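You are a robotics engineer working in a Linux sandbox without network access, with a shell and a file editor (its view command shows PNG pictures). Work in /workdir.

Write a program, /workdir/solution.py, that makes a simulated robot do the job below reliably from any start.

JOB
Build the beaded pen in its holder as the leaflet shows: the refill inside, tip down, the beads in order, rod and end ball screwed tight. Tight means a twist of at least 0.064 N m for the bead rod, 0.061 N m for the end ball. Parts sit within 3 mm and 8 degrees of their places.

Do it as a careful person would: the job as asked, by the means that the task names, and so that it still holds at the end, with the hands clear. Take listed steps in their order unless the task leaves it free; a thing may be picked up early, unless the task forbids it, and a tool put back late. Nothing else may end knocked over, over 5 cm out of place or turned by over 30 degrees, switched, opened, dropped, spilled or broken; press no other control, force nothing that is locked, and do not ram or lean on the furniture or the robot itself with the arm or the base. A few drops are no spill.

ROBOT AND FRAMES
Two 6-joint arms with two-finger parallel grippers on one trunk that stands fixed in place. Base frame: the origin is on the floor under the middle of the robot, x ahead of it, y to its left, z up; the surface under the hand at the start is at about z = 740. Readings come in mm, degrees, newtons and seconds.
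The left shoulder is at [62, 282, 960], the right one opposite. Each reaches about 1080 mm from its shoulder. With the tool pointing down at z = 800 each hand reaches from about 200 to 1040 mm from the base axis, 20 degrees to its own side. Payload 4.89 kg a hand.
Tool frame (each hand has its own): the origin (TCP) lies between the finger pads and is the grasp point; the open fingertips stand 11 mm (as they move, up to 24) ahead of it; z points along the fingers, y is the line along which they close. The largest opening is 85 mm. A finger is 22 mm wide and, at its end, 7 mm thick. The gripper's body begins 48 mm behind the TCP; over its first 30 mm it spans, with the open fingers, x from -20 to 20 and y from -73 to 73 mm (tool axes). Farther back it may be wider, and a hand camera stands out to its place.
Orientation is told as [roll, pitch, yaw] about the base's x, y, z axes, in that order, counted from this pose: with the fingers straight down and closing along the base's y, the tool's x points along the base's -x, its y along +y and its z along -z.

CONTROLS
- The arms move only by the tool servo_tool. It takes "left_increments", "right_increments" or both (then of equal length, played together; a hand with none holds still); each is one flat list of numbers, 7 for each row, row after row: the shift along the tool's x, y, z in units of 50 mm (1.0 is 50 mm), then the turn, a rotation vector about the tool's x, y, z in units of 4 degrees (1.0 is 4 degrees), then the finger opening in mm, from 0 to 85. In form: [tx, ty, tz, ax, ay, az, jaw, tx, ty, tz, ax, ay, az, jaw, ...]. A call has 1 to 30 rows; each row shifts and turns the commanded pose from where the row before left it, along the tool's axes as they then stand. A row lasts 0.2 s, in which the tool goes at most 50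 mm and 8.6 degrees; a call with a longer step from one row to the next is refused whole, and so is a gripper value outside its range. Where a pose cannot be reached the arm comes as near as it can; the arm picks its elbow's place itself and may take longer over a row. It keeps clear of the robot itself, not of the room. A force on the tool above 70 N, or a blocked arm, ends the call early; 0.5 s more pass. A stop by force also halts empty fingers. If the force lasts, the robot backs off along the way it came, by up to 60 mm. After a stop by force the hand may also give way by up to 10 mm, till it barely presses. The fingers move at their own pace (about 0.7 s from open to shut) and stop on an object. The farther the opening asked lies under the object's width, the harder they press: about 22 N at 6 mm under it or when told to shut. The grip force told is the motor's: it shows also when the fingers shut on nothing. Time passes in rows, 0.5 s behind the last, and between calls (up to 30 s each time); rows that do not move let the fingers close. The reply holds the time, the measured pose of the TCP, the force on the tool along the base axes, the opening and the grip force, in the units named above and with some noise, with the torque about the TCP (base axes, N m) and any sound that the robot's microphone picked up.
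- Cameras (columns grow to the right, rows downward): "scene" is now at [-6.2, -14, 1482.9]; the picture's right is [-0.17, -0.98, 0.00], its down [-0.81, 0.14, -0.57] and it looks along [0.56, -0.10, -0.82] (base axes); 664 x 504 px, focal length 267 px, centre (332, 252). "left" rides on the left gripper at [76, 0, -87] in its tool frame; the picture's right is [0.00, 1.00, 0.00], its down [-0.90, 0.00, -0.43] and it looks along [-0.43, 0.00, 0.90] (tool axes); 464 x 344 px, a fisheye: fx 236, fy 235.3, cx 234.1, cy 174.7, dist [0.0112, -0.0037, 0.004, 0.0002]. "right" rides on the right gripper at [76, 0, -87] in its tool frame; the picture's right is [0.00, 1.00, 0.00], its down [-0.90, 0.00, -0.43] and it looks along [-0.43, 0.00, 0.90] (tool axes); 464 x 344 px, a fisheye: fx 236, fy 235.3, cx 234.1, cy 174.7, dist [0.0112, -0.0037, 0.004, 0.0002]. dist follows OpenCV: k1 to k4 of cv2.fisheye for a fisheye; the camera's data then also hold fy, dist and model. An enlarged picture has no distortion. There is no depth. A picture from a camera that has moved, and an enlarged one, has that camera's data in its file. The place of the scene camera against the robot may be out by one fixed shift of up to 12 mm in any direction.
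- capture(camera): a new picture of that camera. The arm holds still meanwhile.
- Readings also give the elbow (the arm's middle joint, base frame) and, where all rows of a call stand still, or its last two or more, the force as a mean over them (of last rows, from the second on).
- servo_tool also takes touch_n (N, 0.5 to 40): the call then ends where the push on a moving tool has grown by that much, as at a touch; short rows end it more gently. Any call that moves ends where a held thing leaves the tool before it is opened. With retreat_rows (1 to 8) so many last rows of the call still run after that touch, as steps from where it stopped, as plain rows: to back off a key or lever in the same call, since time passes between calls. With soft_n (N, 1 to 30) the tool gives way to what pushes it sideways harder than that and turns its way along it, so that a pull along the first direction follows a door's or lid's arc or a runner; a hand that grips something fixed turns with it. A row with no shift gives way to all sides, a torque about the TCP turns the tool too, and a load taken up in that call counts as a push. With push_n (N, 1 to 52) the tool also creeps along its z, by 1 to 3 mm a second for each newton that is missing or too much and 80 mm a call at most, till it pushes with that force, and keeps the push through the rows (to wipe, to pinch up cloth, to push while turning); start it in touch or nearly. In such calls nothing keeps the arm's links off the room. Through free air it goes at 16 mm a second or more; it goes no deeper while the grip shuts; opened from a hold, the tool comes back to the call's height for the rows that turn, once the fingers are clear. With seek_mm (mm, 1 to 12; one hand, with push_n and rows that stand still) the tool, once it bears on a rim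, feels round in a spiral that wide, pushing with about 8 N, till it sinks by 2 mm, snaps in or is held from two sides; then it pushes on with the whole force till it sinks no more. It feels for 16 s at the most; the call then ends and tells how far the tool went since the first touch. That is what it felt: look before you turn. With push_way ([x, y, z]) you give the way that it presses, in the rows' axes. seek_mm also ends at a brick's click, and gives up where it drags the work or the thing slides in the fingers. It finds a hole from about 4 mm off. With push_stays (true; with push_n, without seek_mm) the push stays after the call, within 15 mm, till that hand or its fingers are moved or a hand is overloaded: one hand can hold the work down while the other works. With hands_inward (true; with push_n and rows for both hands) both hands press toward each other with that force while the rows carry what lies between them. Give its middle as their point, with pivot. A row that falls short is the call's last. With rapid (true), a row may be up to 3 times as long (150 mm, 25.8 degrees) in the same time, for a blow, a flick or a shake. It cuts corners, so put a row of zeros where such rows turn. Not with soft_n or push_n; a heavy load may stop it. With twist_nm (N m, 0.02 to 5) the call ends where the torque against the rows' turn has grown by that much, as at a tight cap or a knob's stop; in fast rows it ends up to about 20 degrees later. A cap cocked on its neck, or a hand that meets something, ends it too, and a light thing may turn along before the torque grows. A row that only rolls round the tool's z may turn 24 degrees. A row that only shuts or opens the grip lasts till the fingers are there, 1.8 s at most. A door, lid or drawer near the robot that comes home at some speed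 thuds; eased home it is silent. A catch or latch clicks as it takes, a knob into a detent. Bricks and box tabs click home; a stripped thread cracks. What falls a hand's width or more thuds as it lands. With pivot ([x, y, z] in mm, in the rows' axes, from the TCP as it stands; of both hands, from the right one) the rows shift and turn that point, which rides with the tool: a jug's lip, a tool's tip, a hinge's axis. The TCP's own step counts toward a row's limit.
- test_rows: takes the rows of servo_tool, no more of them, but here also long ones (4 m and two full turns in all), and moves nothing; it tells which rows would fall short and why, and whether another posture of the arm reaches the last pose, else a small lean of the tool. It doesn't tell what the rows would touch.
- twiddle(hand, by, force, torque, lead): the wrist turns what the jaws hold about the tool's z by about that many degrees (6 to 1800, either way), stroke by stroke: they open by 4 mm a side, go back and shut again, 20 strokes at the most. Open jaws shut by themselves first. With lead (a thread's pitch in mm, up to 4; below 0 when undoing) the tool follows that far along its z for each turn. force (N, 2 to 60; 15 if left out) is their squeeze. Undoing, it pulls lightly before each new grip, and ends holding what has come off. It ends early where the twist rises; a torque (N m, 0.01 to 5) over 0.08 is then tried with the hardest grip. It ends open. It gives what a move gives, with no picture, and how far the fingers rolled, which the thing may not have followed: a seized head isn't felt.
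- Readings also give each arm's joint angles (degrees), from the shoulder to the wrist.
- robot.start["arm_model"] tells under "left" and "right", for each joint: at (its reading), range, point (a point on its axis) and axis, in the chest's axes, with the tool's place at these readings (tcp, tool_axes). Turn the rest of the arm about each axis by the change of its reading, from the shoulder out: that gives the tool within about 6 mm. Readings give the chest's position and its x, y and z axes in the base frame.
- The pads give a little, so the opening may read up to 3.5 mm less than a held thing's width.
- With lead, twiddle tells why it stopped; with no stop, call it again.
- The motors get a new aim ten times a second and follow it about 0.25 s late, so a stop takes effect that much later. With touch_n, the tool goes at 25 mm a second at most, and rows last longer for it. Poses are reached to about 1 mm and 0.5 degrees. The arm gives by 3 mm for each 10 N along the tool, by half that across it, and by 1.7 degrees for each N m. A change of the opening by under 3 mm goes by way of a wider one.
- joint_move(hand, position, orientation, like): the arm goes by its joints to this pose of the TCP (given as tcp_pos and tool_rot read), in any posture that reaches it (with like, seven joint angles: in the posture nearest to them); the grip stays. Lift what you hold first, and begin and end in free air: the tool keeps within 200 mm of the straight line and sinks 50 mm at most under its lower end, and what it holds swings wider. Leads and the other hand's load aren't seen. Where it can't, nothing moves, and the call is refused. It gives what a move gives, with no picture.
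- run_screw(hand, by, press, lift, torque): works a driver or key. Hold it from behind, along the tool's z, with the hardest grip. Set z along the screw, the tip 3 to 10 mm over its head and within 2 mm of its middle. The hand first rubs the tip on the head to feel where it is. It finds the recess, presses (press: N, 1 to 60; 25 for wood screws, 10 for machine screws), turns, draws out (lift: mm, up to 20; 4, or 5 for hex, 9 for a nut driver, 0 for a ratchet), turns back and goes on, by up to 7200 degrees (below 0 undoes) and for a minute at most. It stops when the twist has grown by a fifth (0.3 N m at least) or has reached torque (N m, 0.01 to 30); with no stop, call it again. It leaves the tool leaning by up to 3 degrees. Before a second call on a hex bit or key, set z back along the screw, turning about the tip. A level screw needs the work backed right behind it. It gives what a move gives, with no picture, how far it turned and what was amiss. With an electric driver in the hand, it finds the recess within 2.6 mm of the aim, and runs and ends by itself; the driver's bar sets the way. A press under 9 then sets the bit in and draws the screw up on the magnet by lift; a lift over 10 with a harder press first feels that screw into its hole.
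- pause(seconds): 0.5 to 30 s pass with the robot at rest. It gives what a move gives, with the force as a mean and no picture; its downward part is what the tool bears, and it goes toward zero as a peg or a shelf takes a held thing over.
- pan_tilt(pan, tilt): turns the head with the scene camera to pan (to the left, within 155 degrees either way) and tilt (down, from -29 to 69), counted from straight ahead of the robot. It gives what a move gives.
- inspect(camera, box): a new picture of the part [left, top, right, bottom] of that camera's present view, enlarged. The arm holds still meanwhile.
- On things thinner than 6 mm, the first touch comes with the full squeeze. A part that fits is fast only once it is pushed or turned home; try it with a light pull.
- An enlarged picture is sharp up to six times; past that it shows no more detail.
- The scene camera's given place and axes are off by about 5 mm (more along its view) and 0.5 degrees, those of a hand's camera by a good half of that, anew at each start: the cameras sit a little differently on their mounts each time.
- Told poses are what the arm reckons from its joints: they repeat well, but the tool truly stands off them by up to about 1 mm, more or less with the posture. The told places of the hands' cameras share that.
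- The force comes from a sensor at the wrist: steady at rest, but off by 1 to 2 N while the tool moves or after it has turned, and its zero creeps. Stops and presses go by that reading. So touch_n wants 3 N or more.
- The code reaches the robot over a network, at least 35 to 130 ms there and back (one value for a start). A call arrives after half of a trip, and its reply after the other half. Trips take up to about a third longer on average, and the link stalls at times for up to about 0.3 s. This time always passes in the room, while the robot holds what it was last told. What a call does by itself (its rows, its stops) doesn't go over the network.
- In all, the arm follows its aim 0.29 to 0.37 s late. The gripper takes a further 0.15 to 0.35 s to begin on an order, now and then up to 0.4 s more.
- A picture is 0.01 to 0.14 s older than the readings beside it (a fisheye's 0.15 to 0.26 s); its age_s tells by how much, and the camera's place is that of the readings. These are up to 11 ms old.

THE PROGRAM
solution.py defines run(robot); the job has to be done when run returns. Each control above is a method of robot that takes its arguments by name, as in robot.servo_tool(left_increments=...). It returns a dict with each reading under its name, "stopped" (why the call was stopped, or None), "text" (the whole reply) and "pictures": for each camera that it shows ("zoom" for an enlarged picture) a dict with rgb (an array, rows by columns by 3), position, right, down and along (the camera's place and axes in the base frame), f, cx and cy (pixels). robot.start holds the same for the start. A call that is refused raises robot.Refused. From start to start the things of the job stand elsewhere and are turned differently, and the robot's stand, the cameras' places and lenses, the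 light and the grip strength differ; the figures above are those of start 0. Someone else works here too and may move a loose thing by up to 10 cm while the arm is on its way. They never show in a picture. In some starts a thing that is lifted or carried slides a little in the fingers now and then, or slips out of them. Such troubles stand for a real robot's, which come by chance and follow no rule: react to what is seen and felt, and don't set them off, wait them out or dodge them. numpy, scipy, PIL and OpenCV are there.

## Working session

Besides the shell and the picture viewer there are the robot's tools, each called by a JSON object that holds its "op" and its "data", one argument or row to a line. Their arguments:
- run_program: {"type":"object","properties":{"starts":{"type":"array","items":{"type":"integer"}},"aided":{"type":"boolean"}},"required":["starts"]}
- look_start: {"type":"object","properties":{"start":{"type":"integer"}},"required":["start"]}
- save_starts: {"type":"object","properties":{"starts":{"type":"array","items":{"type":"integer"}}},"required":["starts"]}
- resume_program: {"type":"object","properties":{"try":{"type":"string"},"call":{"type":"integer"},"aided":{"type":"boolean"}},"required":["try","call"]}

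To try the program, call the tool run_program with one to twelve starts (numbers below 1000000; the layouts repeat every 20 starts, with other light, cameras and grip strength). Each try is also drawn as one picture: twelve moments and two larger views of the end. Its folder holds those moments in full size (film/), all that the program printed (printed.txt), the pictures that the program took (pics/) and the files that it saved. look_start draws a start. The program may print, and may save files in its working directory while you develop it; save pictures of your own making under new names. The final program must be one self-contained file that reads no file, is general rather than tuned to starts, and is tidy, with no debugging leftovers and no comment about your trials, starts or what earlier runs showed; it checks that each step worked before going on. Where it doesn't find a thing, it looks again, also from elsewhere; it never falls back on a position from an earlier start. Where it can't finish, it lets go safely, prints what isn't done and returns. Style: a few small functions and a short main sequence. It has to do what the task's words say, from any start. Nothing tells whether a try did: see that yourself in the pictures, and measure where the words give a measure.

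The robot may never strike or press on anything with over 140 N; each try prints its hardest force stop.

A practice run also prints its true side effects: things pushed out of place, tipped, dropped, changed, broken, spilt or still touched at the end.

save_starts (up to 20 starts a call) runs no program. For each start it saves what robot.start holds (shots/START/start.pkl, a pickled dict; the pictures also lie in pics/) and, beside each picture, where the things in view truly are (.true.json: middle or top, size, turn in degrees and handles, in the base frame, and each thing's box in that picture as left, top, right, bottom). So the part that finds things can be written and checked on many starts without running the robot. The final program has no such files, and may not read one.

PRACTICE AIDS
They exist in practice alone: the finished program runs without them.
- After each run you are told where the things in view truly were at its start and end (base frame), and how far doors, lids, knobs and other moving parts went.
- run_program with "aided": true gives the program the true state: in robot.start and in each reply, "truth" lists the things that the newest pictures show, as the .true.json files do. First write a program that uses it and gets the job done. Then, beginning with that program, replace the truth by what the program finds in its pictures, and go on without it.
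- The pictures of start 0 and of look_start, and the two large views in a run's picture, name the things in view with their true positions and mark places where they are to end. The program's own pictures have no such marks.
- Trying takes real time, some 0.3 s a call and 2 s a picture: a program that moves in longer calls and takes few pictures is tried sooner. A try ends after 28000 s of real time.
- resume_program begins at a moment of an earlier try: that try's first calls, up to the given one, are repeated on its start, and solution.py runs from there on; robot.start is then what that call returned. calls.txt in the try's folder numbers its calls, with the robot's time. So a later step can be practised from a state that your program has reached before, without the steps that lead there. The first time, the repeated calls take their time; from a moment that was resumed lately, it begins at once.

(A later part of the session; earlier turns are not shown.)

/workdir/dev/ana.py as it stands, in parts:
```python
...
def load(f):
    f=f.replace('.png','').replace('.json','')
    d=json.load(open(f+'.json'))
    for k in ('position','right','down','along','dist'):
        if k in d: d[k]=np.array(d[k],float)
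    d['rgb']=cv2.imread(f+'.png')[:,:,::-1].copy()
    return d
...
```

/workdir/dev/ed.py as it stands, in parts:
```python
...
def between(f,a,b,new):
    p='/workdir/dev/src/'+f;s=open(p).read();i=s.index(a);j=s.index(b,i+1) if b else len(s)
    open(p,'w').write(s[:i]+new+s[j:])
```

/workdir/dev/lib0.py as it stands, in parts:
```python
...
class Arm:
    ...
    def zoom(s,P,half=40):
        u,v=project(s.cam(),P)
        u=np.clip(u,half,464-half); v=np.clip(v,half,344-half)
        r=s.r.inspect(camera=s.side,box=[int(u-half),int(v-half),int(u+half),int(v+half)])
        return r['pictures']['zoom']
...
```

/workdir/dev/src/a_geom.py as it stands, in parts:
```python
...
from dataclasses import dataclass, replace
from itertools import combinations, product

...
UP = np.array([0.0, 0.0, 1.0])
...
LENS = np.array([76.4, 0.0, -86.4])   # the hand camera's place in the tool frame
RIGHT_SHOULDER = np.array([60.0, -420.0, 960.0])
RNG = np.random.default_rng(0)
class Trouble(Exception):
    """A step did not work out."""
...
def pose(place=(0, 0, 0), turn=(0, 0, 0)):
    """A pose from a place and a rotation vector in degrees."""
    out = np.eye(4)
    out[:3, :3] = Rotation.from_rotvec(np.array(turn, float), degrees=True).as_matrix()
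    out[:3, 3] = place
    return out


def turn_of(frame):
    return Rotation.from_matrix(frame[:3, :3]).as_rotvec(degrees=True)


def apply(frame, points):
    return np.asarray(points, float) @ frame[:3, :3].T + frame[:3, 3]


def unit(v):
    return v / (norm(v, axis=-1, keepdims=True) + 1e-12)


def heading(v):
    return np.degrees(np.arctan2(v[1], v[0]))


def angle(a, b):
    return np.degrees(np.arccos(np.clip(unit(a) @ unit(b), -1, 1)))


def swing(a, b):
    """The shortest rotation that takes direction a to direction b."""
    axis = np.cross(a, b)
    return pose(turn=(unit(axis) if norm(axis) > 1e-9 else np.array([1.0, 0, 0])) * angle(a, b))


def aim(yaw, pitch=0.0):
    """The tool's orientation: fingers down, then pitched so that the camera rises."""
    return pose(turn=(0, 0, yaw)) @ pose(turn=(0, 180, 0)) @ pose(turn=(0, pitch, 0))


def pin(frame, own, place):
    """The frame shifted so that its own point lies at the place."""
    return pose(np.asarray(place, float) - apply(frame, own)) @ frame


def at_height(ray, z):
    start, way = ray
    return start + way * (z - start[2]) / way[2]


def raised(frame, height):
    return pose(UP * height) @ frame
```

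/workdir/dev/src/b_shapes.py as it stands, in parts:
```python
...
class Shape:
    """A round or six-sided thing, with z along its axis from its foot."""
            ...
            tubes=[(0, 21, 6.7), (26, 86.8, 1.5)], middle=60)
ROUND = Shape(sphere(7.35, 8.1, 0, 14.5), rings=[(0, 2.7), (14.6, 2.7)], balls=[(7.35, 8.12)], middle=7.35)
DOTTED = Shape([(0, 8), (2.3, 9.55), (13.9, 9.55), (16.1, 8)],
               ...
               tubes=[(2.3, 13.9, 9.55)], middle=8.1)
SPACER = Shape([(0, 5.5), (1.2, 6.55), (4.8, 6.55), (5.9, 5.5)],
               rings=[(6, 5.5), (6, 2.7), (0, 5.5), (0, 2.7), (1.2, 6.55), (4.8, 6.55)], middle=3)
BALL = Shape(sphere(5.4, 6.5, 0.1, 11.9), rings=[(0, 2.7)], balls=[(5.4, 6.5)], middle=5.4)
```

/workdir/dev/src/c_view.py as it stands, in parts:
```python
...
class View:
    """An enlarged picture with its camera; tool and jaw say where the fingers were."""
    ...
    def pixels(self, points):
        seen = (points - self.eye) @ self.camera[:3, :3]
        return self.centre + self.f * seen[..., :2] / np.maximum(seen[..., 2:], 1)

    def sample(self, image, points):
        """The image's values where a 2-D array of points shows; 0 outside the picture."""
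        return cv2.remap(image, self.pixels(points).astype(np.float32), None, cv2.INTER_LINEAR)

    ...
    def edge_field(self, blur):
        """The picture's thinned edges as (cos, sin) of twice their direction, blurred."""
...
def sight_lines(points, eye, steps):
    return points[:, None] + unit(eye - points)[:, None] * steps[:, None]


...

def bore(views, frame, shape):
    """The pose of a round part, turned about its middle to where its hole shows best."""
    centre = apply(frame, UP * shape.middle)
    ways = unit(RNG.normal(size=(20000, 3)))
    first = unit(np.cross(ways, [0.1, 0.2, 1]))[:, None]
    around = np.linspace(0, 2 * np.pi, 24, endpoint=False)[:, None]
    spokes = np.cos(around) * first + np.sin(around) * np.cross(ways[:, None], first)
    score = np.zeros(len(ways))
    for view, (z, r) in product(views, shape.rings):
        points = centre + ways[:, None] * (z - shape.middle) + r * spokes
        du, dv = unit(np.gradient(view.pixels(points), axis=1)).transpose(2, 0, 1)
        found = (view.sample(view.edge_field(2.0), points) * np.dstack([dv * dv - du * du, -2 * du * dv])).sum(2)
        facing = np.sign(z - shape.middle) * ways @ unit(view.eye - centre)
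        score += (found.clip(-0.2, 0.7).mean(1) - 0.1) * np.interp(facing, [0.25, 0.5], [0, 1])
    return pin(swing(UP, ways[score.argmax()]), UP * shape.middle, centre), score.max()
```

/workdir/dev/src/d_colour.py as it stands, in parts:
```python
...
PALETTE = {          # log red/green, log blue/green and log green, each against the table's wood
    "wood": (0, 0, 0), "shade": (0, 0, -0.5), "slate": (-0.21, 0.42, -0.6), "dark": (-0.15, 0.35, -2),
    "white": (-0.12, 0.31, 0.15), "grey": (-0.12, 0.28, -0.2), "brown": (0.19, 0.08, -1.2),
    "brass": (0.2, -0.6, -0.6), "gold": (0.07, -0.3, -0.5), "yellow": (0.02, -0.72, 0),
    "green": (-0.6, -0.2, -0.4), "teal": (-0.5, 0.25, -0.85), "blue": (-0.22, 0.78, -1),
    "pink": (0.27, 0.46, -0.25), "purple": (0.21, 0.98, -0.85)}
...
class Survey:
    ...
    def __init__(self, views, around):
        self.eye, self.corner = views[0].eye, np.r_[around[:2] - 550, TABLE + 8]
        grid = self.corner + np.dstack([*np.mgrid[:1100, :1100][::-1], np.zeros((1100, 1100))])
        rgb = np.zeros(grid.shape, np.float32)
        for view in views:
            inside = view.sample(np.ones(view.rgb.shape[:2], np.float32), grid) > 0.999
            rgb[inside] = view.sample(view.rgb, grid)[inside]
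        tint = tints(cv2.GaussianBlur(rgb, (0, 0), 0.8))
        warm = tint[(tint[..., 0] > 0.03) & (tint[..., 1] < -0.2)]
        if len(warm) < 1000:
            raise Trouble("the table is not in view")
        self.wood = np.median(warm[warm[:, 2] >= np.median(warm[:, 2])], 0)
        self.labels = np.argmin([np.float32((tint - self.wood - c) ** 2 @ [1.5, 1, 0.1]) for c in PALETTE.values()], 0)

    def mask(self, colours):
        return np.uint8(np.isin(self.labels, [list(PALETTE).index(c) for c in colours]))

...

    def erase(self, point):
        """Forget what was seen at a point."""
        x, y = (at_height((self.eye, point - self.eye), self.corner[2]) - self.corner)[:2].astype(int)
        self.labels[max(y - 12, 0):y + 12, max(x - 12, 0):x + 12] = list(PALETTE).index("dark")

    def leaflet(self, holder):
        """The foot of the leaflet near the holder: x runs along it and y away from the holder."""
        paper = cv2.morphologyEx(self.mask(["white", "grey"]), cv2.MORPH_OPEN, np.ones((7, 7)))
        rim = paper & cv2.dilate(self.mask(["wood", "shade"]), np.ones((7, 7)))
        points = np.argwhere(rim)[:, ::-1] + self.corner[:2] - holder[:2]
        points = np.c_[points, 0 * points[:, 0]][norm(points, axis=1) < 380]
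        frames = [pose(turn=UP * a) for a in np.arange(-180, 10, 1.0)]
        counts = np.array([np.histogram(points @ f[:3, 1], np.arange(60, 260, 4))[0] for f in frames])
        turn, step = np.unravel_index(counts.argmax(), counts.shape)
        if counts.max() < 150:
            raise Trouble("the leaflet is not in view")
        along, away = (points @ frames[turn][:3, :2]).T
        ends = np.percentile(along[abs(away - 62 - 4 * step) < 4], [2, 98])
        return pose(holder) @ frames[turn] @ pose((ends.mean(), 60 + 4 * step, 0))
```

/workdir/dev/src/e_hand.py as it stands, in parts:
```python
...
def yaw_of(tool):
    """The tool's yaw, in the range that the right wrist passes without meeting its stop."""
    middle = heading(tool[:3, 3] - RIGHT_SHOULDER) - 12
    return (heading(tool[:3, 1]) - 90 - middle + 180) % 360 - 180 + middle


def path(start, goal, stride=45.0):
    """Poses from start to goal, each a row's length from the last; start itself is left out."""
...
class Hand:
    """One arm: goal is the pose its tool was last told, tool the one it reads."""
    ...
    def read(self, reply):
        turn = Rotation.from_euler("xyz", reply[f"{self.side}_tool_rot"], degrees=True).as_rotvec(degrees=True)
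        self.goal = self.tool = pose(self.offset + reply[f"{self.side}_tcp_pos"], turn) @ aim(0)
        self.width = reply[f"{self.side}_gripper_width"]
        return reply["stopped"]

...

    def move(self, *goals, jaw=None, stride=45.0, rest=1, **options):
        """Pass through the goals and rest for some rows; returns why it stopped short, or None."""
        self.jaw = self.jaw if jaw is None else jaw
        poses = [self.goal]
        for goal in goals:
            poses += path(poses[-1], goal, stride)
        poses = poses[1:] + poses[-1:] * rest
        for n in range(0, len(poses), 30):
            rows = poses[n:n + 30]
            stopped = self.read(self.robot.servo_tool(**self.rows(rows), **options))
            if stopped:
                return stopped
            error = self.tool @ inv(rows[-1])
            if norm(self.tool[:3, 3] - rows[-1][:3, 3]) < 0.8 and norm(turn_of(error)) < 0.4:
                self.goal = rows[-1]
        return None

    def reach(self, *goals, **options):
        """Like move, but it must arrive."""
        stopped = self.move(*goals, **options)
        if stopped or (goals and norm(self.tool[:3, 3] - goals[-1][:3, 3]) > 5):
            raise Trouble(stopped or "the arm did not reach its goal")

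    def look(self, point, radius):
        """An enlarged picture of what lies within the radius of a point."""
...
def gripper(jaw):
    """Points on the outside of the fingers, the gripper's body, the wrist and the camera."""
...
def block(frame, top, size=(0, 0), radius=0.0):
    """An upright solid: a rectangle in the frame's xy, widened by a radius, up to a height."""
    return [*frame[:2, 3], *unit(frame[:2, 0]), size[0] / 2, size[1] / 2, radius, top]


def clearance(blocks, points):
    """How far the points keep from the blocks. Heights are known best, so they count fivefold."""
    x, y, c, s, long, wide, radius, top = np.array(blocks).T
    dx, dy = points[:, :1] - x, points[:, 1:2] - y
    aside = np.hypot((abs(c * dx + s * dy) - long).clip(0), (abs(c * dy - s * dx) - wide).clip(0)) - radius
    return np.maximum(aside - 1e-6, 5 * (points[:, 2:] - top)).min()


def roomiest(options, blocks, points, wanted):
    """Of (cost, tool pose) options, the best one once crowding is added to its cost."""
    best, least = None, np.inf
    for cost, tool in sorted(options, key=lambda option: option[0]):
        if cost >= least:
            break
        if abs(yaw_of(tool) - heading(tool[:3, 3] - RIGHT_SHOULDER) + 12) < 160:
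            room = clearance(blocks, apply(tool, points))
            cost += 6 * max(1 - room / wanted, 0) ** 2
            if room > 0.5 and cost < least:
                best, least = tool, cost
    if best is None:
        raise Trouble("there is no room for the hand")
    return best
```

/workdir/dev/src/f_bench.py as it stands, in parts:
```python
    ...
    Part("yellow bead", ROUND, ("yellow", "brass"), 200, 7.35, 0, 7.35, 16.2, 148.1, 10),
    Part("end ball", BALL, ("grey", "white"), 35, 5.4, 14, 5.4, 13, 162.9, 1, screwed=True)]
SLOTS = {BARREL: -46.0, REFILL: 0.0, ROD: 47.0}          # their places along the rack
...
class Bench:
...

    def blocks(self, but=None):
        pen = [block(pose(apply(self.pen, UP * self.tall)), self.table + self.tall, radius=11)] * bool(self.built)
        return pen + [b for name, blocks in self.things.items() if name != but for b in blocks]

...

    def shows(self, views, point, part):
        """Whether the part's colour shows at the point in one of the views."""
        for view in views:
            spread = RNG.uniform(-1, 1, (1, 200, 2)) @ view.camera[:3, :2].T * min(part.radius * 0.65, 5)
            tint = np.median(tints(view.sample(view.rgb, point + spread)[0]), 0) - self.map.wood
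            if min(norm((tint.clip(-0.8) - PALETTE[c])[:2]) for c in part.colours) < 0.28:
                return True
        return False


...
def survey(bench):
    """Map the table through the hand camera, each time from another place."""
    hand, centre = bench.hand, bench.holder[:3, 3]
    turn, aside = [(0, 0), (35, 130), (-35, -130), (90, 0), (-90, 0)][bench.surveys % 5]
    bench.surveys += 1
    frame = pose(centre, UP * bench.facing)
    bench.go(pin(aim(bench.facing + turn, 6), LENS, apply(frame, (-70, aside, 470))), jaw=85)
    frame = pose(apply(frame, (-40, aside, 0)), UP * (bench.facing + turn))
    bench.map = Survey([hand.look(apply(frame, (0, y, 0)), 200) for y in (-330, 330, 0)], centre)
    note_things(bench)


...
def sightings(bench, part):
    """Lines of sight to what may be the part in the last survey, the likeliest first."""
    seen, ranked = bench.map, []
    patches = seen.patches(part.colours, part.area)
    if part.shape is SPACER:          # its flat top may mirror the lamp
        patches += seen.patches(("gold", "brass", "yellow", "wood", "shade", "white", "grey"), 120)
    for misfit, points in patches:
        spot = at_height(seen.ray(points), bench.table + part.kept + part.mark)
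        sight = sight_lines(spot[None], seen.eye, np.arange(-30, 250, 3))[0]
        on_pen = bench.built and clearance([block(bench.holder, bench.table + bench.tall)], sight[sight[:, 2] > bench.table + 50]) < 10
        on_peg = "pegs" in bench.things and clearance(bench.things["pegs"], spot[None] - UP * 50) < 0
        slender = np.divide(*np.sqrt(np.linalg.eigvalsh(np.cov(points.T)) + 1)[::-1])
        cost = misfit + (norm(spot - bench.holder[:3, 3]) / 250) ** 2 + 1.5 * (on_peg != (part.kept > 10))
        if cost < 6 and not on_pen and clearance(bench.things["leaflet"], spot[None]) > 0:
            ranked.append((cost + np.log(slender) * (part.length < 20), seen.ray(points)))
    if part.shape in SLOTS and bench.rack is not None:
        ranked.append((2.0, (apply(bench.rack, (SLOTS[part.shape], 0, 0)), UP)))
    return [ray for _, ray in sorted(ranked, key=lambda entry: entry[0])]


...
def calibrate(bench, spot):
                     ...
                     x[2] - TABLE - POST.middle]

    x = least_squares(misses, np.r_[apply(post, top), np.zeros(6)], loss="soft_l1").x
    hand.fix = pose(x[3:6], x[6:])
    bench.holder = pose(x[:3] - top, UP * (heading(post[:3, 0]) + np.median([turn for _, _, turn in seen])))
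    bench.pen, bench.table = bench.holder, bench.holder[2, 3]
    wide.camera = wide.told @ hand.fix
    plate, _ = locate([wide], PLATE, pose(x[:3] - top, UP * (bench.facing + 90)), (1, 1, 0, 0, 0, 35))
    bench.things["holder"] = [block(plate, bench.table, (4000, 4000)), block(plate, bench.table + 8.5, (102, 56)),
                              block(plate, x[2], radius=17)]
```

View /workdir/pics/m.png

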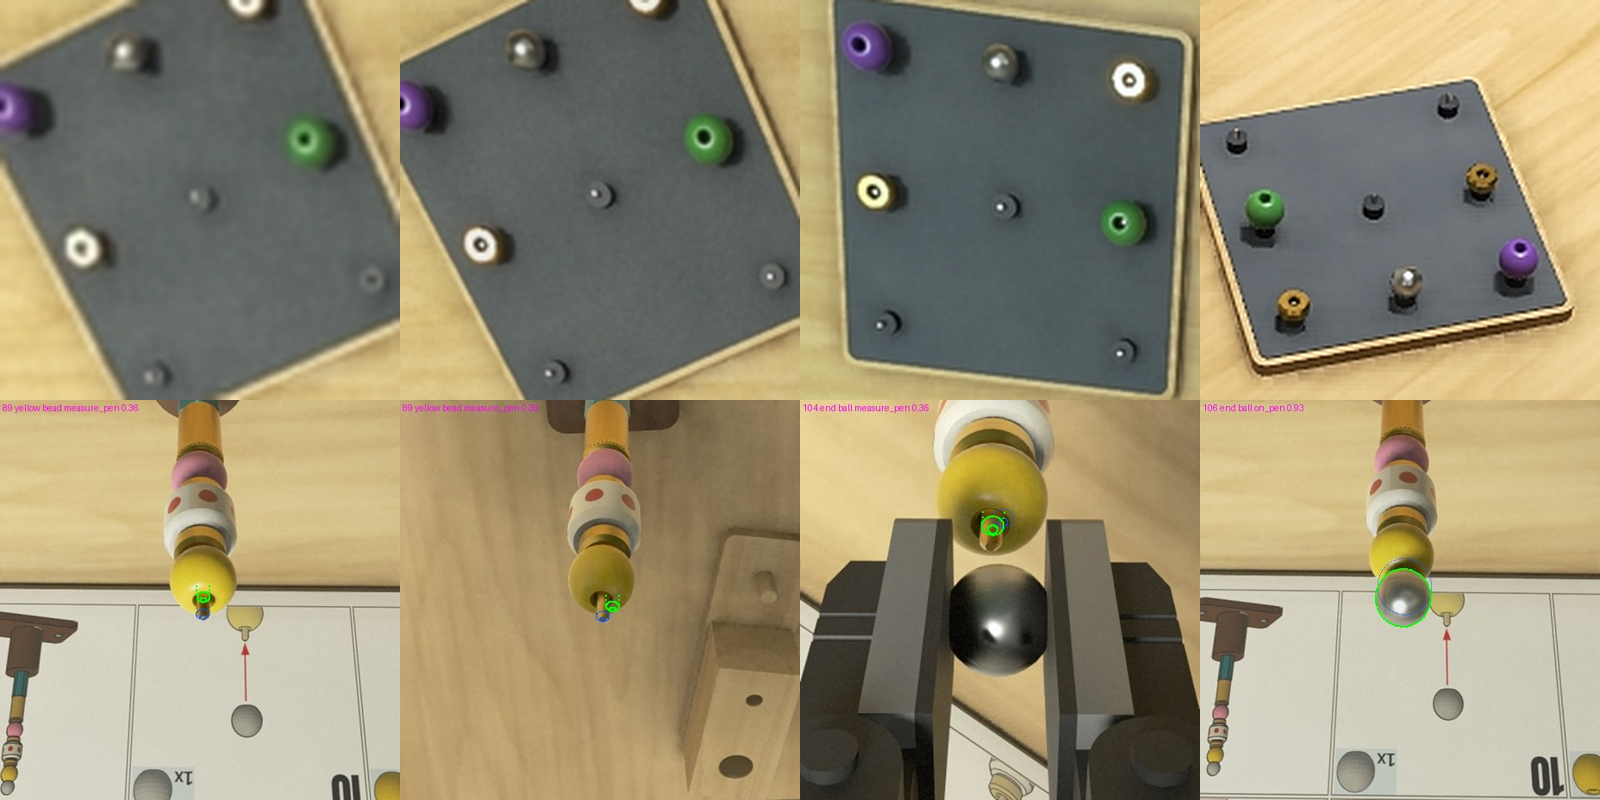

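```bash
cd /workdir
cat dev/src/a_geom.py dev/src/e_hand.py > solution.py && cat >> solution.py <<'E'

def run(robot):
    np.set_printoptions(precision=3, suppress=True, linewidth=200)
    h = Hand.__new__(Hand); h.robot, h.side, h.jaw, h.offset = robot, 'right', 22.0, np.zeros(3)
    h.read(robot.start); print(h.tool[:3, 3], yaw_of(h.tool), robot.start['right_force'], robot.start['right_ft_torque'])
    out = open('log.txt', 'w')
    def P(*a): print(*a, file=out, flush=True)
    last = {}
    def mv(*g, **k):
        h.jaw = k.pop('jaw', h.jaw); poses = [h.goal]
        for x in g: poses += path(poses[-1], x, 45)
        poses = poses[1:] + poses[-1:] * k.pop('rest', 2)
        for n in range(0, len(poses), 30):
            r = robot.servo_tool(**h.rows(poses[n:n + 30]), **k); h.read(r)
            if not r['stopped']: h.goal = poses[n:n + 30][-1]
        return r
    c = np.array([599.9, 5.9, 0])
    for yaw in (-120, -60, 0, 42, 100, 160):
        r = mv(pin(aim(yaw), (0, 0, 0), c + UP * 960)); P('free', yaw, r['right_force'], r['right_ft_torque'], r['right_joint angles'])
    r = mv(pin(aim(20), (0, 0, 0), c + UP * 960), pin(aim(20), (0, 0, 0), c + UP * 865)); P(r['text'])
    r = mv(jaw=0, rest=5); P('grip', r['right_gripper_width'], r['right_force'], r['right_ft_torque'])
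    for a in list(range(0, -21, -3)) + list(range(-15, 60, 3)):
        r = mv(pin(aim(20 + a), (0, 0, 0), c + UP * 865), rest=3); P(a, round(yaw_of(h.tool), 2), r['right_force'], r['right_ft_torque'], r.get('heard'))
        if a < 0 and abs(r['right_ft_torque'][2]) > .16: break
    mv(jaw=22, rest=4); mv(pin(aim(20), (0, 0, 0), c + UP * 1000))
    for name, g in [('far', pin(aim(133), (0, 0, 0), (900.5, -84, 945))), ('ok', pin(aim(0), (0, 0, 0), (700, -84, 945)))] + [
            (f'{y},{p}', pin(aim(y, p), (0, 0, 20), c + UP * 930)) for p in (66, 90, -45) for y in range(-120, 181, 60)]:
        rows = path(h.goal, g, 45)
        for lab, rr in (('short', rows[:30]), ('long', rows[2::3] + rows[-1:])):
            try:
                r = robot.test_rows(**h.rows(rr)); P(name, lab, len(rr), {k: v for k, v in r.items() if k not in ('text',)} if name in ('far', 'ok') else '', repr(r['text']))
            except Exception as e: P(name, lab, 'EXC', e)
E
```

```text
(no output)
```

{"op": "resume_program", "data": {
  "try": "016_start0",
  "call": 104
}}

```text
start 0: the program ran to its end; ended at 270 s after 53 calls; force stops 0; side effects: none; picture: runs/017_start0/film.png
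truly, at the start (base frame, mm): pen barrel middle [405.0, 130.0, 785.0], turned -55.0 degrees; ink refill middle [432.0, 93.0, 785.0], turned -55.0 degrees; pink bead middle [567.0, -33.0, 747.0], turned 28.0 degrees; gold spacer middle [557.0, -190.0, 757.0], turned -26.0 degrees; dotted bead middle [579.0, 131.0, 748.0], turned 146.0 degrees; gold spacer middle [664.0, -185.0, 757.0], turned -26.0 degrees; yellow bead middle [742.0, -17.0, 747.0], turned -17.0 degrees; bead rod middle [458.0, 54.0, 790.0], turned -55.0 degrees; end ball middle [600.0, -210.0, 760.0], turned -26.0 degrees; purple bead middle [642.0, -230.0, 761.0], turned -26.0 degrees; green bead middle [579.0, -145.0, 761.0], turned -26.0 degrees; beaded pen leaflet middle [794.0, 142.0, 873.0], turned -48.0 degrees; bead board middle [621.0, -165.0, 749.0], turned -26.0 degrees; green tape middle [823.0, -372.0, 749.0], turned -155.0 degrees; pen parts rack middle [431.0, 93.0, 758.0], turned -55.0 degrees; eraser middle [876.0, -319.0, 748.0], turned -37.0 degrees
truly, at the end (base frame, mm): pen barrel middle [600.0, 6.0, 787.0], turned -50.0 degrees; ink refill middle [600.0, 6.0, 800.0], turned -70.0 degrees; pink bead middle [567.0, -33.0, 747.0], turned 28.0 degrees; gold spacer middle [557.0, -190.0, 757.0], turned -26.0 degrees; dotted bead middle [579.0, 131.0, 748.0], turned 146.0 degrees; gold spacer middle [664.0, -185.0, 757.0], turned -26.0 degrees; yellow bead middle [742.0, -17.0, 747.0], turned -17.0 degrees; bead rod middle [600.0, 6.0, 864.0], turned -21.0 degrees; end ball middle [600.0, -210.0, 760.0], turned -26.0 degrees; green bead middle [579.0, -145.0, 761.0], turned -26.0 degrees; beaded pen leaflet middle [794.0, 142.0, 873.0], turned -48.0 degrees; bead board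 middle [621.0, -165.0, 749.0], turned -26.0 degrees; pen parts rack middle [431.0, 92.0, 758.0], turned -55.0 degrees; purple bead middle [642.0, -230.0, 761.0], turned -26.0 degrees
[600.1   5.4 894.9] -69.69947640308523 [-5.9, -9.2, 5.9] [1.26, -0.78, 0.24]
```

```bash
cd /workdir; cut -c1-420 runs/017_start0/log.txt
```

```text
free -120 [-7.3, -10.8, 6.9] [1.47, -0.97, 0.28] [27.0, 28.8, 0.0, 80.5, 109.3, 90.1, 147.3]
free -60 [-5.6, -8.4, 5.0] [1.15, -0.73, 0.22] [27.1, 28.8, 0.0, 80.7, 109.5, 90.1, 87.3]
free 0 [-3.2, -5.4, 3.4] [0.73, -0.43, 0.15] [27.0, 29.0, 0.0, 80.2, 108.9, 90.0, 27.1]
free 42 [-2.5, -2.7, 1.9] [0.37, -0.34, 0.1] [27.1, 29.0, 0.0, 80.3, 109.0, 90.2, -14.6]
free 100 [-0.7, -1.0, 0.1] [0.14, -0.08, 0.02] [27.2, 28.8, 0.0, 80.5, 109.3, 90.4, -72.6]
free 160 [0.5, 0.7, -1.0] [-0.09, 0.07, -0.01] [27.2, 28.9, 0.0, 80.5, 109.3, 90.4, -132.7]
time_s: 257.2
left_tcp_pos: [379.8, 520.0, 1199.7]
left_tool_rot: [0.0, 0.0, 0.0]
left_force: [-0.1, 0.5, -0.2]
left_mean force: [-0.33, 0.35, 0.04]
left_ft_torque: [-0.07, -0.02, 0.01]
left_gripper_width: 85.1
left_finger_force: 0.0
left_joint angles: [-40.9, -24.1, 0.0, 100.3, 76.2, 90.0, -40.9]
left_elbow: [-66.1, 300.9, 1348.0]
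right_tcp_pos: [600.1, 5.2, 865.4]
right_tool_rot: [-0.1, 0.0, 19.8]
right_force: [-2.8, -4.6, 2.7]
right_mean force: [-2.44, -4.18, 2.28]
right_ft_torque: [0.63, -0.37, 0.13]
right_gripper_width: 22.4
right_finger_force: 0.0
right_joint angles: [27.0, 34.3, 0.0, 87.0, 121.3, 90.1, 7.3]
right_elbow: [270.1, -305.0, 1311.0]
right joints allow a turn about the tool's z of: [160.0, -180.0]
chest position: [0.0, 0.1, 959.9]
chest axes: [[1.0, 0.0, 0.0], [0.0, 1.0, 0.0], [0.0, 0.0, 1.0]]
head pan, tilt: [-10.0, 55.1]
grip 13.9 [-3.2, -4.4, 2.6] [0.62, -0.44, 0.13]
0 19.8 [-2.7, -4.5, 3.0] [0.62, -0.36, 0.13] None
-3 16.9 [-3.3, -3.6, 3.4] [0.53, -0.42, 0.15] None
-6 13.9 [-3.9, -2.9, 3.8] [0.68, -0.42, 0.21] None
far short 15 {'stopped': None, 'right hand would fall short': 'row 15 (row 15: joint 3 at its end (1 is at the shoulder); short by 12.0 mm and 4.0 degrees; no clear posture reaches the last pose from here; it does with the tool turned by [20.0, -22.0, 0.0] degrees about the base axes)', 'pictures': {}} 'right hand would fall short: row 15 (row 15: joint 3 at its end (1 is at the shoulder); short by 12.0 mm and 4.0 de
far long 6 {'stopped': None, 'right hand would fall short': 'row 5, 6 (row 5: joint 3 at its end (1 is at the shoulder); short by 12.0 mm and 4.0 degrees; no clear posture reaches the last pose from here; it does with the tool turned by [20.0, -22.0, 0.0] degrees about the base axes)', 'pictures': {}} 'right hand would fall short: row 5, 6 (row 5: joint 3 at its end (1 is at the shoulder); short by 12.0 mm and 4.0 de
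ok short 4 {'stopped': None, 'every row is in reach': '', 'pictures': {}} 'every row is in reach'
ok long 2 {'stopped': None, 'every row is in reach': '', 'pictures': {}} 'every row is in reach'
-120,66 short 26  'every row is in reach'
-120,66 long 9  'every row is in reach'
-60,66 short 19  'every row is in reach'
-60,66 long 7  'every row is in reach'
0,66 short 11  'right hand would fall short: row 9, 10, 11 (row 9: joint 3 at its end (1 is at the shoulder); short by 3.0 mm and 3.0 degrees; no clear posture reaches the last pose from here; it does with the tool turned by [9.0, -21.0, -19.0] degrees about the base axes)'
0,66 long 4  'right hand would fall short: row 3, 4 (row 3: joint 3 at its end (1 is at the shoulder); short by 3.0 mm and 3.0 degrees; no clear posture reaches the last pose from here; it does with the tool turned by [9.0, -21.0, -19.0] degrees about the base axes)'
60,66 short 14  'right hand would fall short: row 10, 11, 12, 13, 14 (row 10: joint 3 at its end (1 is at the shoulder); short by 4.0 mm and 4.0 degrees; no clear posture reaches the last pose from here)'
60,66 long 5  'right hand would fall short: row 4, 5 (row 4: joint 3 at its end (1 is at the shoulder); short by 13.0 mm and 15.0 degrees; no clear posture reaches the last pose from here)'
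120,66 short 21  'every row is in reach'
120,66 long 8  'every row is in reach'
180,66 short 29  'every row is in reach'
180,66 long 10  'every row is in reach'
-120,90 short 29  'right hand would fall short: row 29 (row 29: joint 6 at its end (1 is at the shoulder); short by 1.0 mm and 4.0 degrees; another posture of the arm reaches the last pose)'
-120,90 long 10  'right hand would fall short: row 10 (row 10: joint 6 at its end (1 is at the shoulder); short by 1.0 mm and 4.0 degrees; another posture of the arm reaches the last pose)'
-60,90 short 22  'every row is in reach'
-60,90 long 8  'every row is in reach'
0,90 short 14  'right hand would fall short: row 8, 9, 10, 11, 12, 13, 14 (row 8: joint 3 at its end (1 is at the shoulder); short by 2.0 mm and 3.0 degrees; no clear posture reaches the last pose from here)'
0,90 long 5  'right hand would fall short: row 3, 4, 5 (row 3: joint 3 at its end (1 is at the shoulder); short by 7.0 mm and 9.0 degrees; no clear posture reaches the last pose from here)'
60,90 short 17  'right hand would fall short: row 9, 10, 11, 12, 13, 14, 15, 16, 17 (row 9: joint 3 at its end (1 is at the shoulder); short by 4.0 mm and 5.0 degrees; no clear posture reaches the last pose from here)'
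60,90 long 6  'right hand would fall short: row 3, 4, 5, 6 (row 3: joint 3 at its end (1 is at the shoulder); short by 4.0 mm and 5.0 degrees; no clear posture reaches the last pose from here)'
120,90 short 24  'every row is in reach'
120,90 long 9  'every row is in reach'
180,90 short 30  "right hand would fall short: row 25, 26, 27, 28, 29, 30 (row 25: the arm would meet the robot's body; short by 2.0 mm and 6.0 degrees; another posture of the arm reaches the last pose)"
180,90 long 11  "right hand would fall short: row 9, 10, 11 (row 9: the arm would meet the robot's body; short by 7.0 mm and 17.0 degrees; another posture of the arm reaches the last pose)"
-120,-45 short 24  'every row is in reach'
-120,-45 long 9  'every row is in reach'
-60,-45 short 16  'every row is in reach'
-60,-45 long 6  'every row is in reach'
0,-45 short 9  'every row is in reach'
0,-45 long 4  'every row is in reach'
60,-45 short 11  'every row is in reach'
60,-45 long 4  'every row is in reach'
120,-45 short 19  'every row is in reach'
120,-45 long 7  'every row is in reach'
180,-45 short 26  'every row is in reach'
180,-45 long 9  'every row is in reach'
```

```bash
cd /workdir
python - <<'E'
s=open('solution.py').read()
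i=s.index("    for yaw in (-120, -60, 0, 42")
s=s[:i]+'''    r = mv(pin(aim(100), (0, 0, 0), c + UP * 960), pin(aim(100), (0, 0, 0), c + UP * 865))
    def tq(): return np.mean([robot.pause(seconds=0.5)['right_ft_torque'][2] for _ in range(4)]).round(3)
    P('free', tq())
    r = mv(jaw=0, rest=5); P('grip', r['right_gripper_width'], r['right_force'], tq())
    for a in np.arange(0, 40, 1.5):
        r = mv(pin(aim(100 + a), (0, 0, 0), c + UP * 865), rest=2); P(a, round(yaw_of(h.tool), 2), r['right_force'], tq(), r.get('heard'))
    mv(jaw=22, rest=4); P('free', tq()); mv(pin(aim(140), (0, 0, 0), c + UP * 1000))
'''
open('solution.py','w').write(s)
E
```

```text
(no output)
```

{"op": "resume_program", "data": {
  "try": "016_start0",
  "call": 104
}}

```text
start 0: the program ran to its end; ended at 410 s after 151 calls; force stops 0; side effects: none; picture: runs/018_start0/film.png
truly, at the start (base frame, mm): pen barrel middle [405.0, 130.0, 785.0], turned -55.0 degrees; ink refill middle [432.0, 93.0, 785.0], turned -55.0 degrees; pink bead middle [567.0, -33.0, 747.0], turned 28.0 degrees; gold spacer middle [557.0, -190.0, 757.0], turned -26.0 degrees; dotted bead middle [579.0, 131.0, 748.0], turned 146.0 degrees; gold spacer middle [664.0, -185.0, 757.0], turned -26.0 degrees; yellow bead middle [742.0, -17.0, 747.0], turned -17.0 degrees; bead rod middle [458.0, 54.0, 790.0], turned -55.0 degrees; end ball middle [600.0, -210.0, 760.0], turned -26.0 degrees; purple bead middle [642.0, -230.0, 761.0], turned -26.0 degrees; green bead middle [579.0, -145.0, 761.0], turned -26.0 degrees; beaded pen leaflet middle [794.0, 142.0, 873.0], turned -48.0 degrees; bead board middle [621.0, -165.0, 749.0], turned -26.0 degrees; green tape middle [823.0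, -372.0, 749.0], turned -155.0 degrees; pen parts rack middle [431.0, 93.0, 758.0], turned -55.0 degrees; eraser middle [876.0, -319.0, 748.0], turned -37.0 degrees
truly, at the end (base frame, mm): pen barrel middle [600.0, 6.0, 787.0], turned -41.0 degrees; pink bead middle [567.0, -33.0, 747.0], turned 28.0 degrees; gold spacer middle [557.0, -190.0, 757.0], turned -26.0 degrees; dotted bead middle [579.0, 131.0, 748.0], turned 146.0 degrees; gold spacer middle [664.0, -185.0, 757.0], turned -26.0 degrees; yellow bead middle [742.0, -17.0, 747.0], turned -17.0 degrees; bead rod middle [600.0, 6.0, 864.0], turned -6.0 degrees; end ball middle [600.0, -210.0, 760.0], turned -26.0 degrees; green bead middle [579.0, -145.0, 761.0], turned -26.0 degrees; beaded pen leaflet middle [794.0, 142.0, 873.0], turned -48.0 degrees; bead board middle [621.0, -165.0, 749.0], turned -26.0 degrees; pen parts rack middle [431.0, 92.0, 758.0], turned -55.0 degrees; purple bead middle [642.0, -230.0, 761.0], turned -26.0 degrees
[600.1   5.4 894.9] -69.69947640308523 [-5.9, -9.2, 5.9] [1.26, -0.78, 0.24]
```

```bash
cd /workdir; cut -c1-420 runs/018_start0/log.txt
```

```text
free 0.032
grip 13.9 [-1.1, -0.6, 0.4] 0.032
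0.0 100.0 [-0.8, -0.8, 0.7] 0.032 None
1.5 101.5 [-0.7, -0.5, 0.3] 0.023 None
3.0 103.0 [-0.2, -0.9, 0.0] 0.005 None
4.5 104.4 [-0.3, -0.8, 0.0] 0.0 None
6.0 105.9 [0.5, 0.0, 0.2] -0.028 None
7.5 107.3 [0.3, 0.2, 0.3] -0.025 None
9.0 108.8 [0.7, 0.1, 0.4] -0.03 None
10.5 110.2 [0.4, 0.0, 0.4] -0.05 None
12.0 111.5 [2.0, 0.2, 0.0] -0.07 None
13.5 113.0 [2.6, -0.1, 0.4] -0.07 None
15.0 114.7 [2.9, 0.1, -0.1] -0.08 None
16.5 116.2 [2.6, 0.3, -0.3] -0.088 None
18.0 117.6 [1.1, 1.0, -0.3] -0.092 None
19.5 119.1 [1.6, 1.1, -0.1] -0.098 None
21.0 120.7 [0.9, 0.4, -0.2] -0.1 None
22.5 122.0 [2.5, 0.0, -0.3] -0.105 None
24.0 123.6 [2.4, 0.1, 0.1] -0.118 None
25.5 125.2 [2.7, 0.4, -0.4] -0.112 None
27.0 126.5 [1.2, 0.4, -0.6] -0.108 None
28.5 128.0 [2.6, -0.3, -0.3] -0.108 None
30.0 129.6 [1.4, 0.2, -0.4] -0.112 None
31.5 130.9 [2.9, 2.4, -0.7] -0.112 None
33.0 132.8 [2.7, 1.2, -0.5] -0.11 None
34.5 134.2 [1.0, 1.0, -0.8] -0.085 None
36.0 135.5 [3.2, 1.7, -0.2] -0.088 None
37.5 137.3 [3.1, 1.0, -0.8] -0.08 None
39.0 138.7 [1.0, 1.5, -0.1] -0.062 None
free -0.008
```

```bash
cd /workdir
cp -r dev/src dev/src_016 && cat > /tmp/e.py <<'E'
from dev.ed import *
sub('a_geom.py','from itertools import combinations, product','from heapq import heapify, heappop, heappush\nfrom itertools import combinations, islice, product')
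sub('b_shapes.py','balls=[(7.35, 8.12)]','balls=[(7.35, 8.16)]',
 '''SPACER = Shape([(0, 5.5), (1.2, 6.55), (4.8, 6.55), (5.9, 5.5)],
               rings=[(6, 5.5), (6, 2.7), (0, 5.5), (0, 2.7), (1.2, 6.55), (4.8, 6.55)], middle=3)''',
 '''SPACER = Shape([(0, 5.5), (1.2, 6.6), (4.8, 6.6), (5.9, 5.5)],
               rings=[(6, 5.53), (6, 2.7), (0, 5.53), (0, 2.7), (1.2, 6.6), (4.8, 6.6)], middle=3)''')
between('c_view.py','\ndef bore(',None,'''def bore(views, frame, shape):
    """The pose of a round part, turned to where its hole shows best, and how well it shows."""
    centre = apply(frame, UP * shape.middle)
    ways = unit(RNG.normal(size=(20000, 3)))
    first = unit(np.cross(ways, [0.1, 0.2, 1]))[:, None]
    around = np.linspace(0, 2 * np.pi, 24, endpoint=False)[:, None]
    spokes = np.cos(around) * first + np.sin(around) * np.cross(ways[:, None], first)
    score = np.zeros(len(ways))
    for view, (z, r) in product(views, shape.rings):
        inner, rim, outer = (centre + ways[:, None] * (z - shape.middle) + k * r * spokes for k in (0.45, 1, 1.3))
        du, dv = unit(np.gradient(view.pixels(rim), axis=1)).transpose(2, 0, 1)
        edge = (view.sample(view.edge_field(2.0), rim) * np.dstack([dv * dv - du * du, -2 * du * dv])).sum(2)
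        light = np.log(view.rgb.mean(2) + 8)
        dark = np.percentile(view.sample(light, outer), 30, axis=1) - np.median(view.sample(light, inner), axis=1)
        facing = np.sign(z - shape.middle) * ways @ unit(view.eye - centre)
        score += (edge.clip(-0.2, 0.7).mean(1) + dark.clip(-0.3, 0.4) - 0.2) * np.interp(facing, [0.3, 0.55], [0, 1])
    return pin(swing(UP, ways[score.argmax()]), UP * shape.middle, centre), score.max()
''')
sub('d_colour.py','''for c in PALETTE.values()], 0)
''','''for c in PALETTE.values()], 0)
        level = cv2.medianBlur(np.uint8(40 * tint[..., 2]), 25) / 40
        self.labels[(self.mask(["slate"]) > 0) & (tint[..., 2] > level + 0.15)] = list(PALETTE).index("grey")
''')
between('d_colour.py','    def erase(','    def leaflet','''    def window(self, point, half):
        """The square of the map in which a point shows."""
        x, y = (at_height((self.eye, point - self.eye), self.corner[2]) - self.corner)[:2].astype(int).clip(half, 1090)
        return np.s_[y - half:y + half, x - half:x + half]

    def erase(self, point):
        self.labels[self.window(point, 12)] = list(PALETTE).index("dark")

''')
between('e_hand.py','    def move(','    def reach(','''    def way(self, goals, stride=45.0):
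        """The poses, a row apart, that lead from the present one through the goals."""
        poses = [self.goal]
        for goal in goals:
            poses += path(poses[-1], goal, stride)
        return poses

    def can(self, *goals):
        """Whether the arm can pass through the goals."""
        poses = self.way(goals)
        return "short" not in self.robot.test_rows(**self.rows(poses[:0:-1 - len(poses) // 30][::-1]))["text"]

    def move(self, *goals, jaw=None, stride=45.0, rest=1, **options):
        """Pass through the goals and rest for some rows; returns why it stopped short, or None."""
        self.jaw = self.jaw if jaw is None else jaw
        poses = self.way(goals, stride)
        poses = poses[1:] + poses[-1:] * rest
        for n in range(0, len(poses), 30):
            rows = poses[n:n + 30]
            if stopped := self.read(self.robot.servo_tool(**self.rows(rows), **options)):
                return stopped
            miss = inv(self.tool) @ rows[-1]
            if norm(miss[:3, 3]) > 4 or norm(turn_of(miss)) > 3:
                return "the arm fell short"
            if norm(miss[:3, 3]) < 0.8 and norm(turn_of(miss)) < 0.4:
                self.goal = rows[-1]
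            elif poses[n + 30:]:
                return self.move(*poses[n + 30:], rest=0, **options)
        return None

''')
sub('e_hand.py','''        stopped = self.move(*goals, **options)
        if stopped or (goals and norm(self.tool[:3, 3] - goals[-1][:3, 3]) > 5):
            raise Trouble(stopped or "the arm did not reach its goal")''','''        if stopped := self.move(*goals, **options):
            raise Trouble(stopped)''')
between('e_hand.py','def roomiest(',None,'''def roomiest(options, blocks, points, wanted):
    """The poses of (cost, tool pose) options, best first once crowding is added to the cost."""
    queue = [(cost, n, False, tool) for n, (cost, tool) in enumerate(options)]
    heapify(queue)
    while queue:
        cost, n, judged, tool = heappop(queue)
        if judged:
            yield tool
        elif abs(yaw_of(tool) - heading(tool[:3, 3] - RIGHT_SHOULDER) + 12) < 165:
            room = clearance(blocks, apply(tool, points))
            if room > 0.5:
                heappush(queue, (cost + 6 * max(1 - room / wanted, 0) ** 2, n, True, tool))
''')
between('f_bench.py','    def blocks(','    def shows(','''    def blocks(self, *but):
        """All obstacles but the named ones."""
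        pen = [block(pose(apply(self.pen, UP * self.tall)), self.table + self.tall, radius=11)] * bool(self.built)
        return [b for name, blocks in {**self.things, "pen": pen}.items() if name not in but for b in blocks]

    def route(self, goal, points):
        """Two poses over the tool and the goal, between which the tool's points cross freely."""
        start, blocks = self.hand.goal, self.blocks()
        blocks.append(block(self.holder, self.table + (25 if self.built[2:] else 85), (4000, 4000)))
        for height in np.arange(max(start[2, 3], goal[2, 3]), 1300, 12):
            over = [raised(tool, height - tool[2, 3]) for tool in (start, goal)]
            if all(clearance(blocks, apply(tool, points) - 12 * UP) > 15 for tool in path(*over, stride=10)):
                break
        return over

    def go(self, goals, jaw, above=0.0, load=()):
        """Go to, or to a height above, the first goal that the arm can reach; returns that goal."""
        hand, failed = self.hand, []
        points = np.vstack([gripper(max(hand.width, jaw)), *load])
        for goal in goals:
            if all(norm(goal - other) > 20 or norm(turn_of(inv(goal) @ other)) > 5 for other in failed):
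                up, over = self.route(raised(goal, above), points)
                if hand.can(up, over, goal):
                    if up[2, 3] > hand.goal[2, 3] + 0.1:
                        hand.reach(up, rest=0)
                    hand.reach(over, raised(goal, above), jaw=jaw, rest=2)
                    return goal
                failed.append(goal)
        raise Trouble("the hand cannot get there")

    def views(self, point, radius, near=70):
        """Slanted pictures of a point, each from a side about a right angle from the others."""
        blocks, yaws = self.blocks(), []
        while True:
            options = []
            for yaw, height, slant in product(self.facing + np.arange(-180, 180, 15), near + np.arange(0, 161, 40), (42, 28)):
                tool = pin(aim(yaw), (76 - (87 + height) * np.tan(np.radians(slant)), 0, height), point)
                sight = sight_lines(point[None], apply(tool, LENS), np.arange(16, 200, 6))[0]
                apart = min((abs((yaw - other + 180) % 360 - 180) for other in yaws), default=90)
                options.append((abs(apart - 90) / 20 + abs(yaw - self.facing) / 150 + (height - near) / 80
                                + (slant < 30) + 4 * (clearance(blocks, sight) < 3), tool))
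            yaws.append(yaw_of(self.go(roomiest(options, blocks, gripper(70), 30), jaw=70)))
            yield self.hand.look(point, radius)

''')
sub('f_bench.py','''    bench.go(pin(aim(bench.facing + turn, 6), LENS, apply(frame, (-70, aside, 470))), jaw=85)
''','''    bench.go([pin(aim(bench.facing + turn, 6), LENS, apply(frame, (-70, aside, 470 - back / 2)) - (back, back, 0))
              for back in (0, 50, 100)], jaw=85)
''','''    if part.shape is SPACER:          # its flat top may mirror the lamp
        patches += seen.patches(("gold", "brass", "yellow", "wood", "shade", "white", "grey"), 120)
    for misfit, points in patches:''','''    for misfit, points in patches:''',
'''    seen, ranked = bench.map, []
    patches = seen.patches(part.colours, part.area)
    for misfit, points in patches:''','''    seen, ranked = bench.map, []
    for misfit, points in seen.patches(part.colours, part.area):''',
'''1.5 * (on_peg != (part.kept > 10))''','''1.5 * (part.kept > 10) + 3 * on_peg''',
'''    if part.shape in SLOTS and bench.rack is not None:''','''    if part.kept > 10:                # metal mirrors the lamp, so a peg is judged by its brightness
        bright = seen.mask(["gold", "brass", "yellow", "wood", "shade", "brown", "white", "grey"])
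        for peg in bench.things.get("pegs", ()):
            spot = np.r_[peg[:2], bench.table + part.kept + part.mark]
            if (share := bright[seen.window(spot, 8)].mean()) > 0.12:
                ranked.append((1 - share, (spot, UP)))
    if part.shape in SLOTS and bench.rack is not None:''',
'''    bench.things["holder"] = [block(plate, bench.table, (4000, 4000)), block(plate, bench.table + 8.5, (102, 56)),
                              block(plate, x[2], radius=17)]''','''    bench.things["table"] = [block(plate, bench.table, (4000, 4000)), block(plate, bench.table + 8.5, (102, 56))]
    bench.things["post"] = [block(plate, x[2], radius=17)]''',
'13, 162.9, 1, screwed','13, 161.9, 1, screwed')
E
python /tmp/e.py 2>&1 || PYTHONPATH=$PYTHONPATH:/workdir python /tmp/e.py
cat > dev/t8.py <<'E'
from dev.vt import *
from dev.truth import truth
import gzip,pickle
np.set_printoptions(precision=2,suppress=True)
def fix(s):
    return pickle.load(gzip.open(sorted(glob.glob(f'runs/016_start{s}/state*'))[0]))[2]
ims=[]
for s,c in ((10,(736.5,36.3,747.7)),(17,(855.6,-36.45,746.5)),(0,(566.73,-32.68,746.7)),(0,(742.53,-16.96,746.6))):
    c=np.array(c);vs=[]
    for f in sorted(glob.glob(f'runs/016_start{s}/pics/*zoom.json')):
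        d=json.load(open(f))
        if angle(c-d['position'],np.array(d['along']))<3 and 150<norm(c-d['position'])<300: vs.append(View(load(f),fix(s)))
    for sel in [vs[:2],vs[2:4],vs[:1],vs[1:2]]:
        if not sel: continue
        fr,sc=bore(sel,pose(c-UP*7.35),ROUND); print(s,len(sel),fr[:3,2],round(sc,2))
E
python -m dev.t8
```

```text
0 2 [-0.88 -0.08 -0.47] 0.0
0 1 [-0.04  0.03 -1.  ] 0.76
0 1 [-0.42  0.91 -0.01] 0.0
0 1 [-0.01 -1.    0.05] 0.0
0 1 [-0.02  0.   -1.  ] 0.9
0 1 [-0.01  0.   -1.  ] 0.9
```

```bash
cd /workdir && python - <<'E'
import re
s=open('dev/t8.py').read()
s=s.replace("if angle(c-d['position'],np.array(d['along']))<3 and 150<norm(c-d['position'])<300: vs.append(View(load(f),fix(s)))",
"v=View(load(f),fix(s))\n        if norm(v.pixels(c)-232)<40 and 150<norm(c-d['position'])<300 and d['f']>1000: vs.append(v); print(f[-14:],end=' ')")
open('dev/t8.py','w').write(s)
E
python -m dev.t8
```

```text
/140_zoom.json /142_zoom.json /153_zoom.json /155_zoom.json 10 2 [ 0.92 -0.27  0.3 ] 0.74
10 2 [ 0.91 -0.29  0.29] 0.72
10 1 [-0.63 -0.74 -0.23] 0.18
10 1 [-0.91  0.28 -0.31] 0.73
/141_zoom.json /143_zoom.json 17 2 [0.81 0.56 0.14] 0.27
17 1 [0.81 0.56 0.16] 0.27
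17 1 [ 0.77 -0.59 -0.24] 0.07
/137_zoom.json /140_zoom.json /142_zoom.json 0 2 [-0.01  0.03 -1.  ] 1.69
0 1 [-0.03  0.02 -1.  ] 0.76
0 1 [-0.01  0.02 -1.  ] 0.88
0 1 [-0.01  0.06 -1.  ] 0.83
/253_zoom.json /257_zoom.json /259_zoom.json 0 2 [ 0.01 -0.02  1.  ] 1.73
0 1 [-0.01  0.02 -1.  ] 0.89
0 1 [ 0.03 -0.02  1.  ] 0.88
0 1 [0.01 0.   1.  ] 0.86
```

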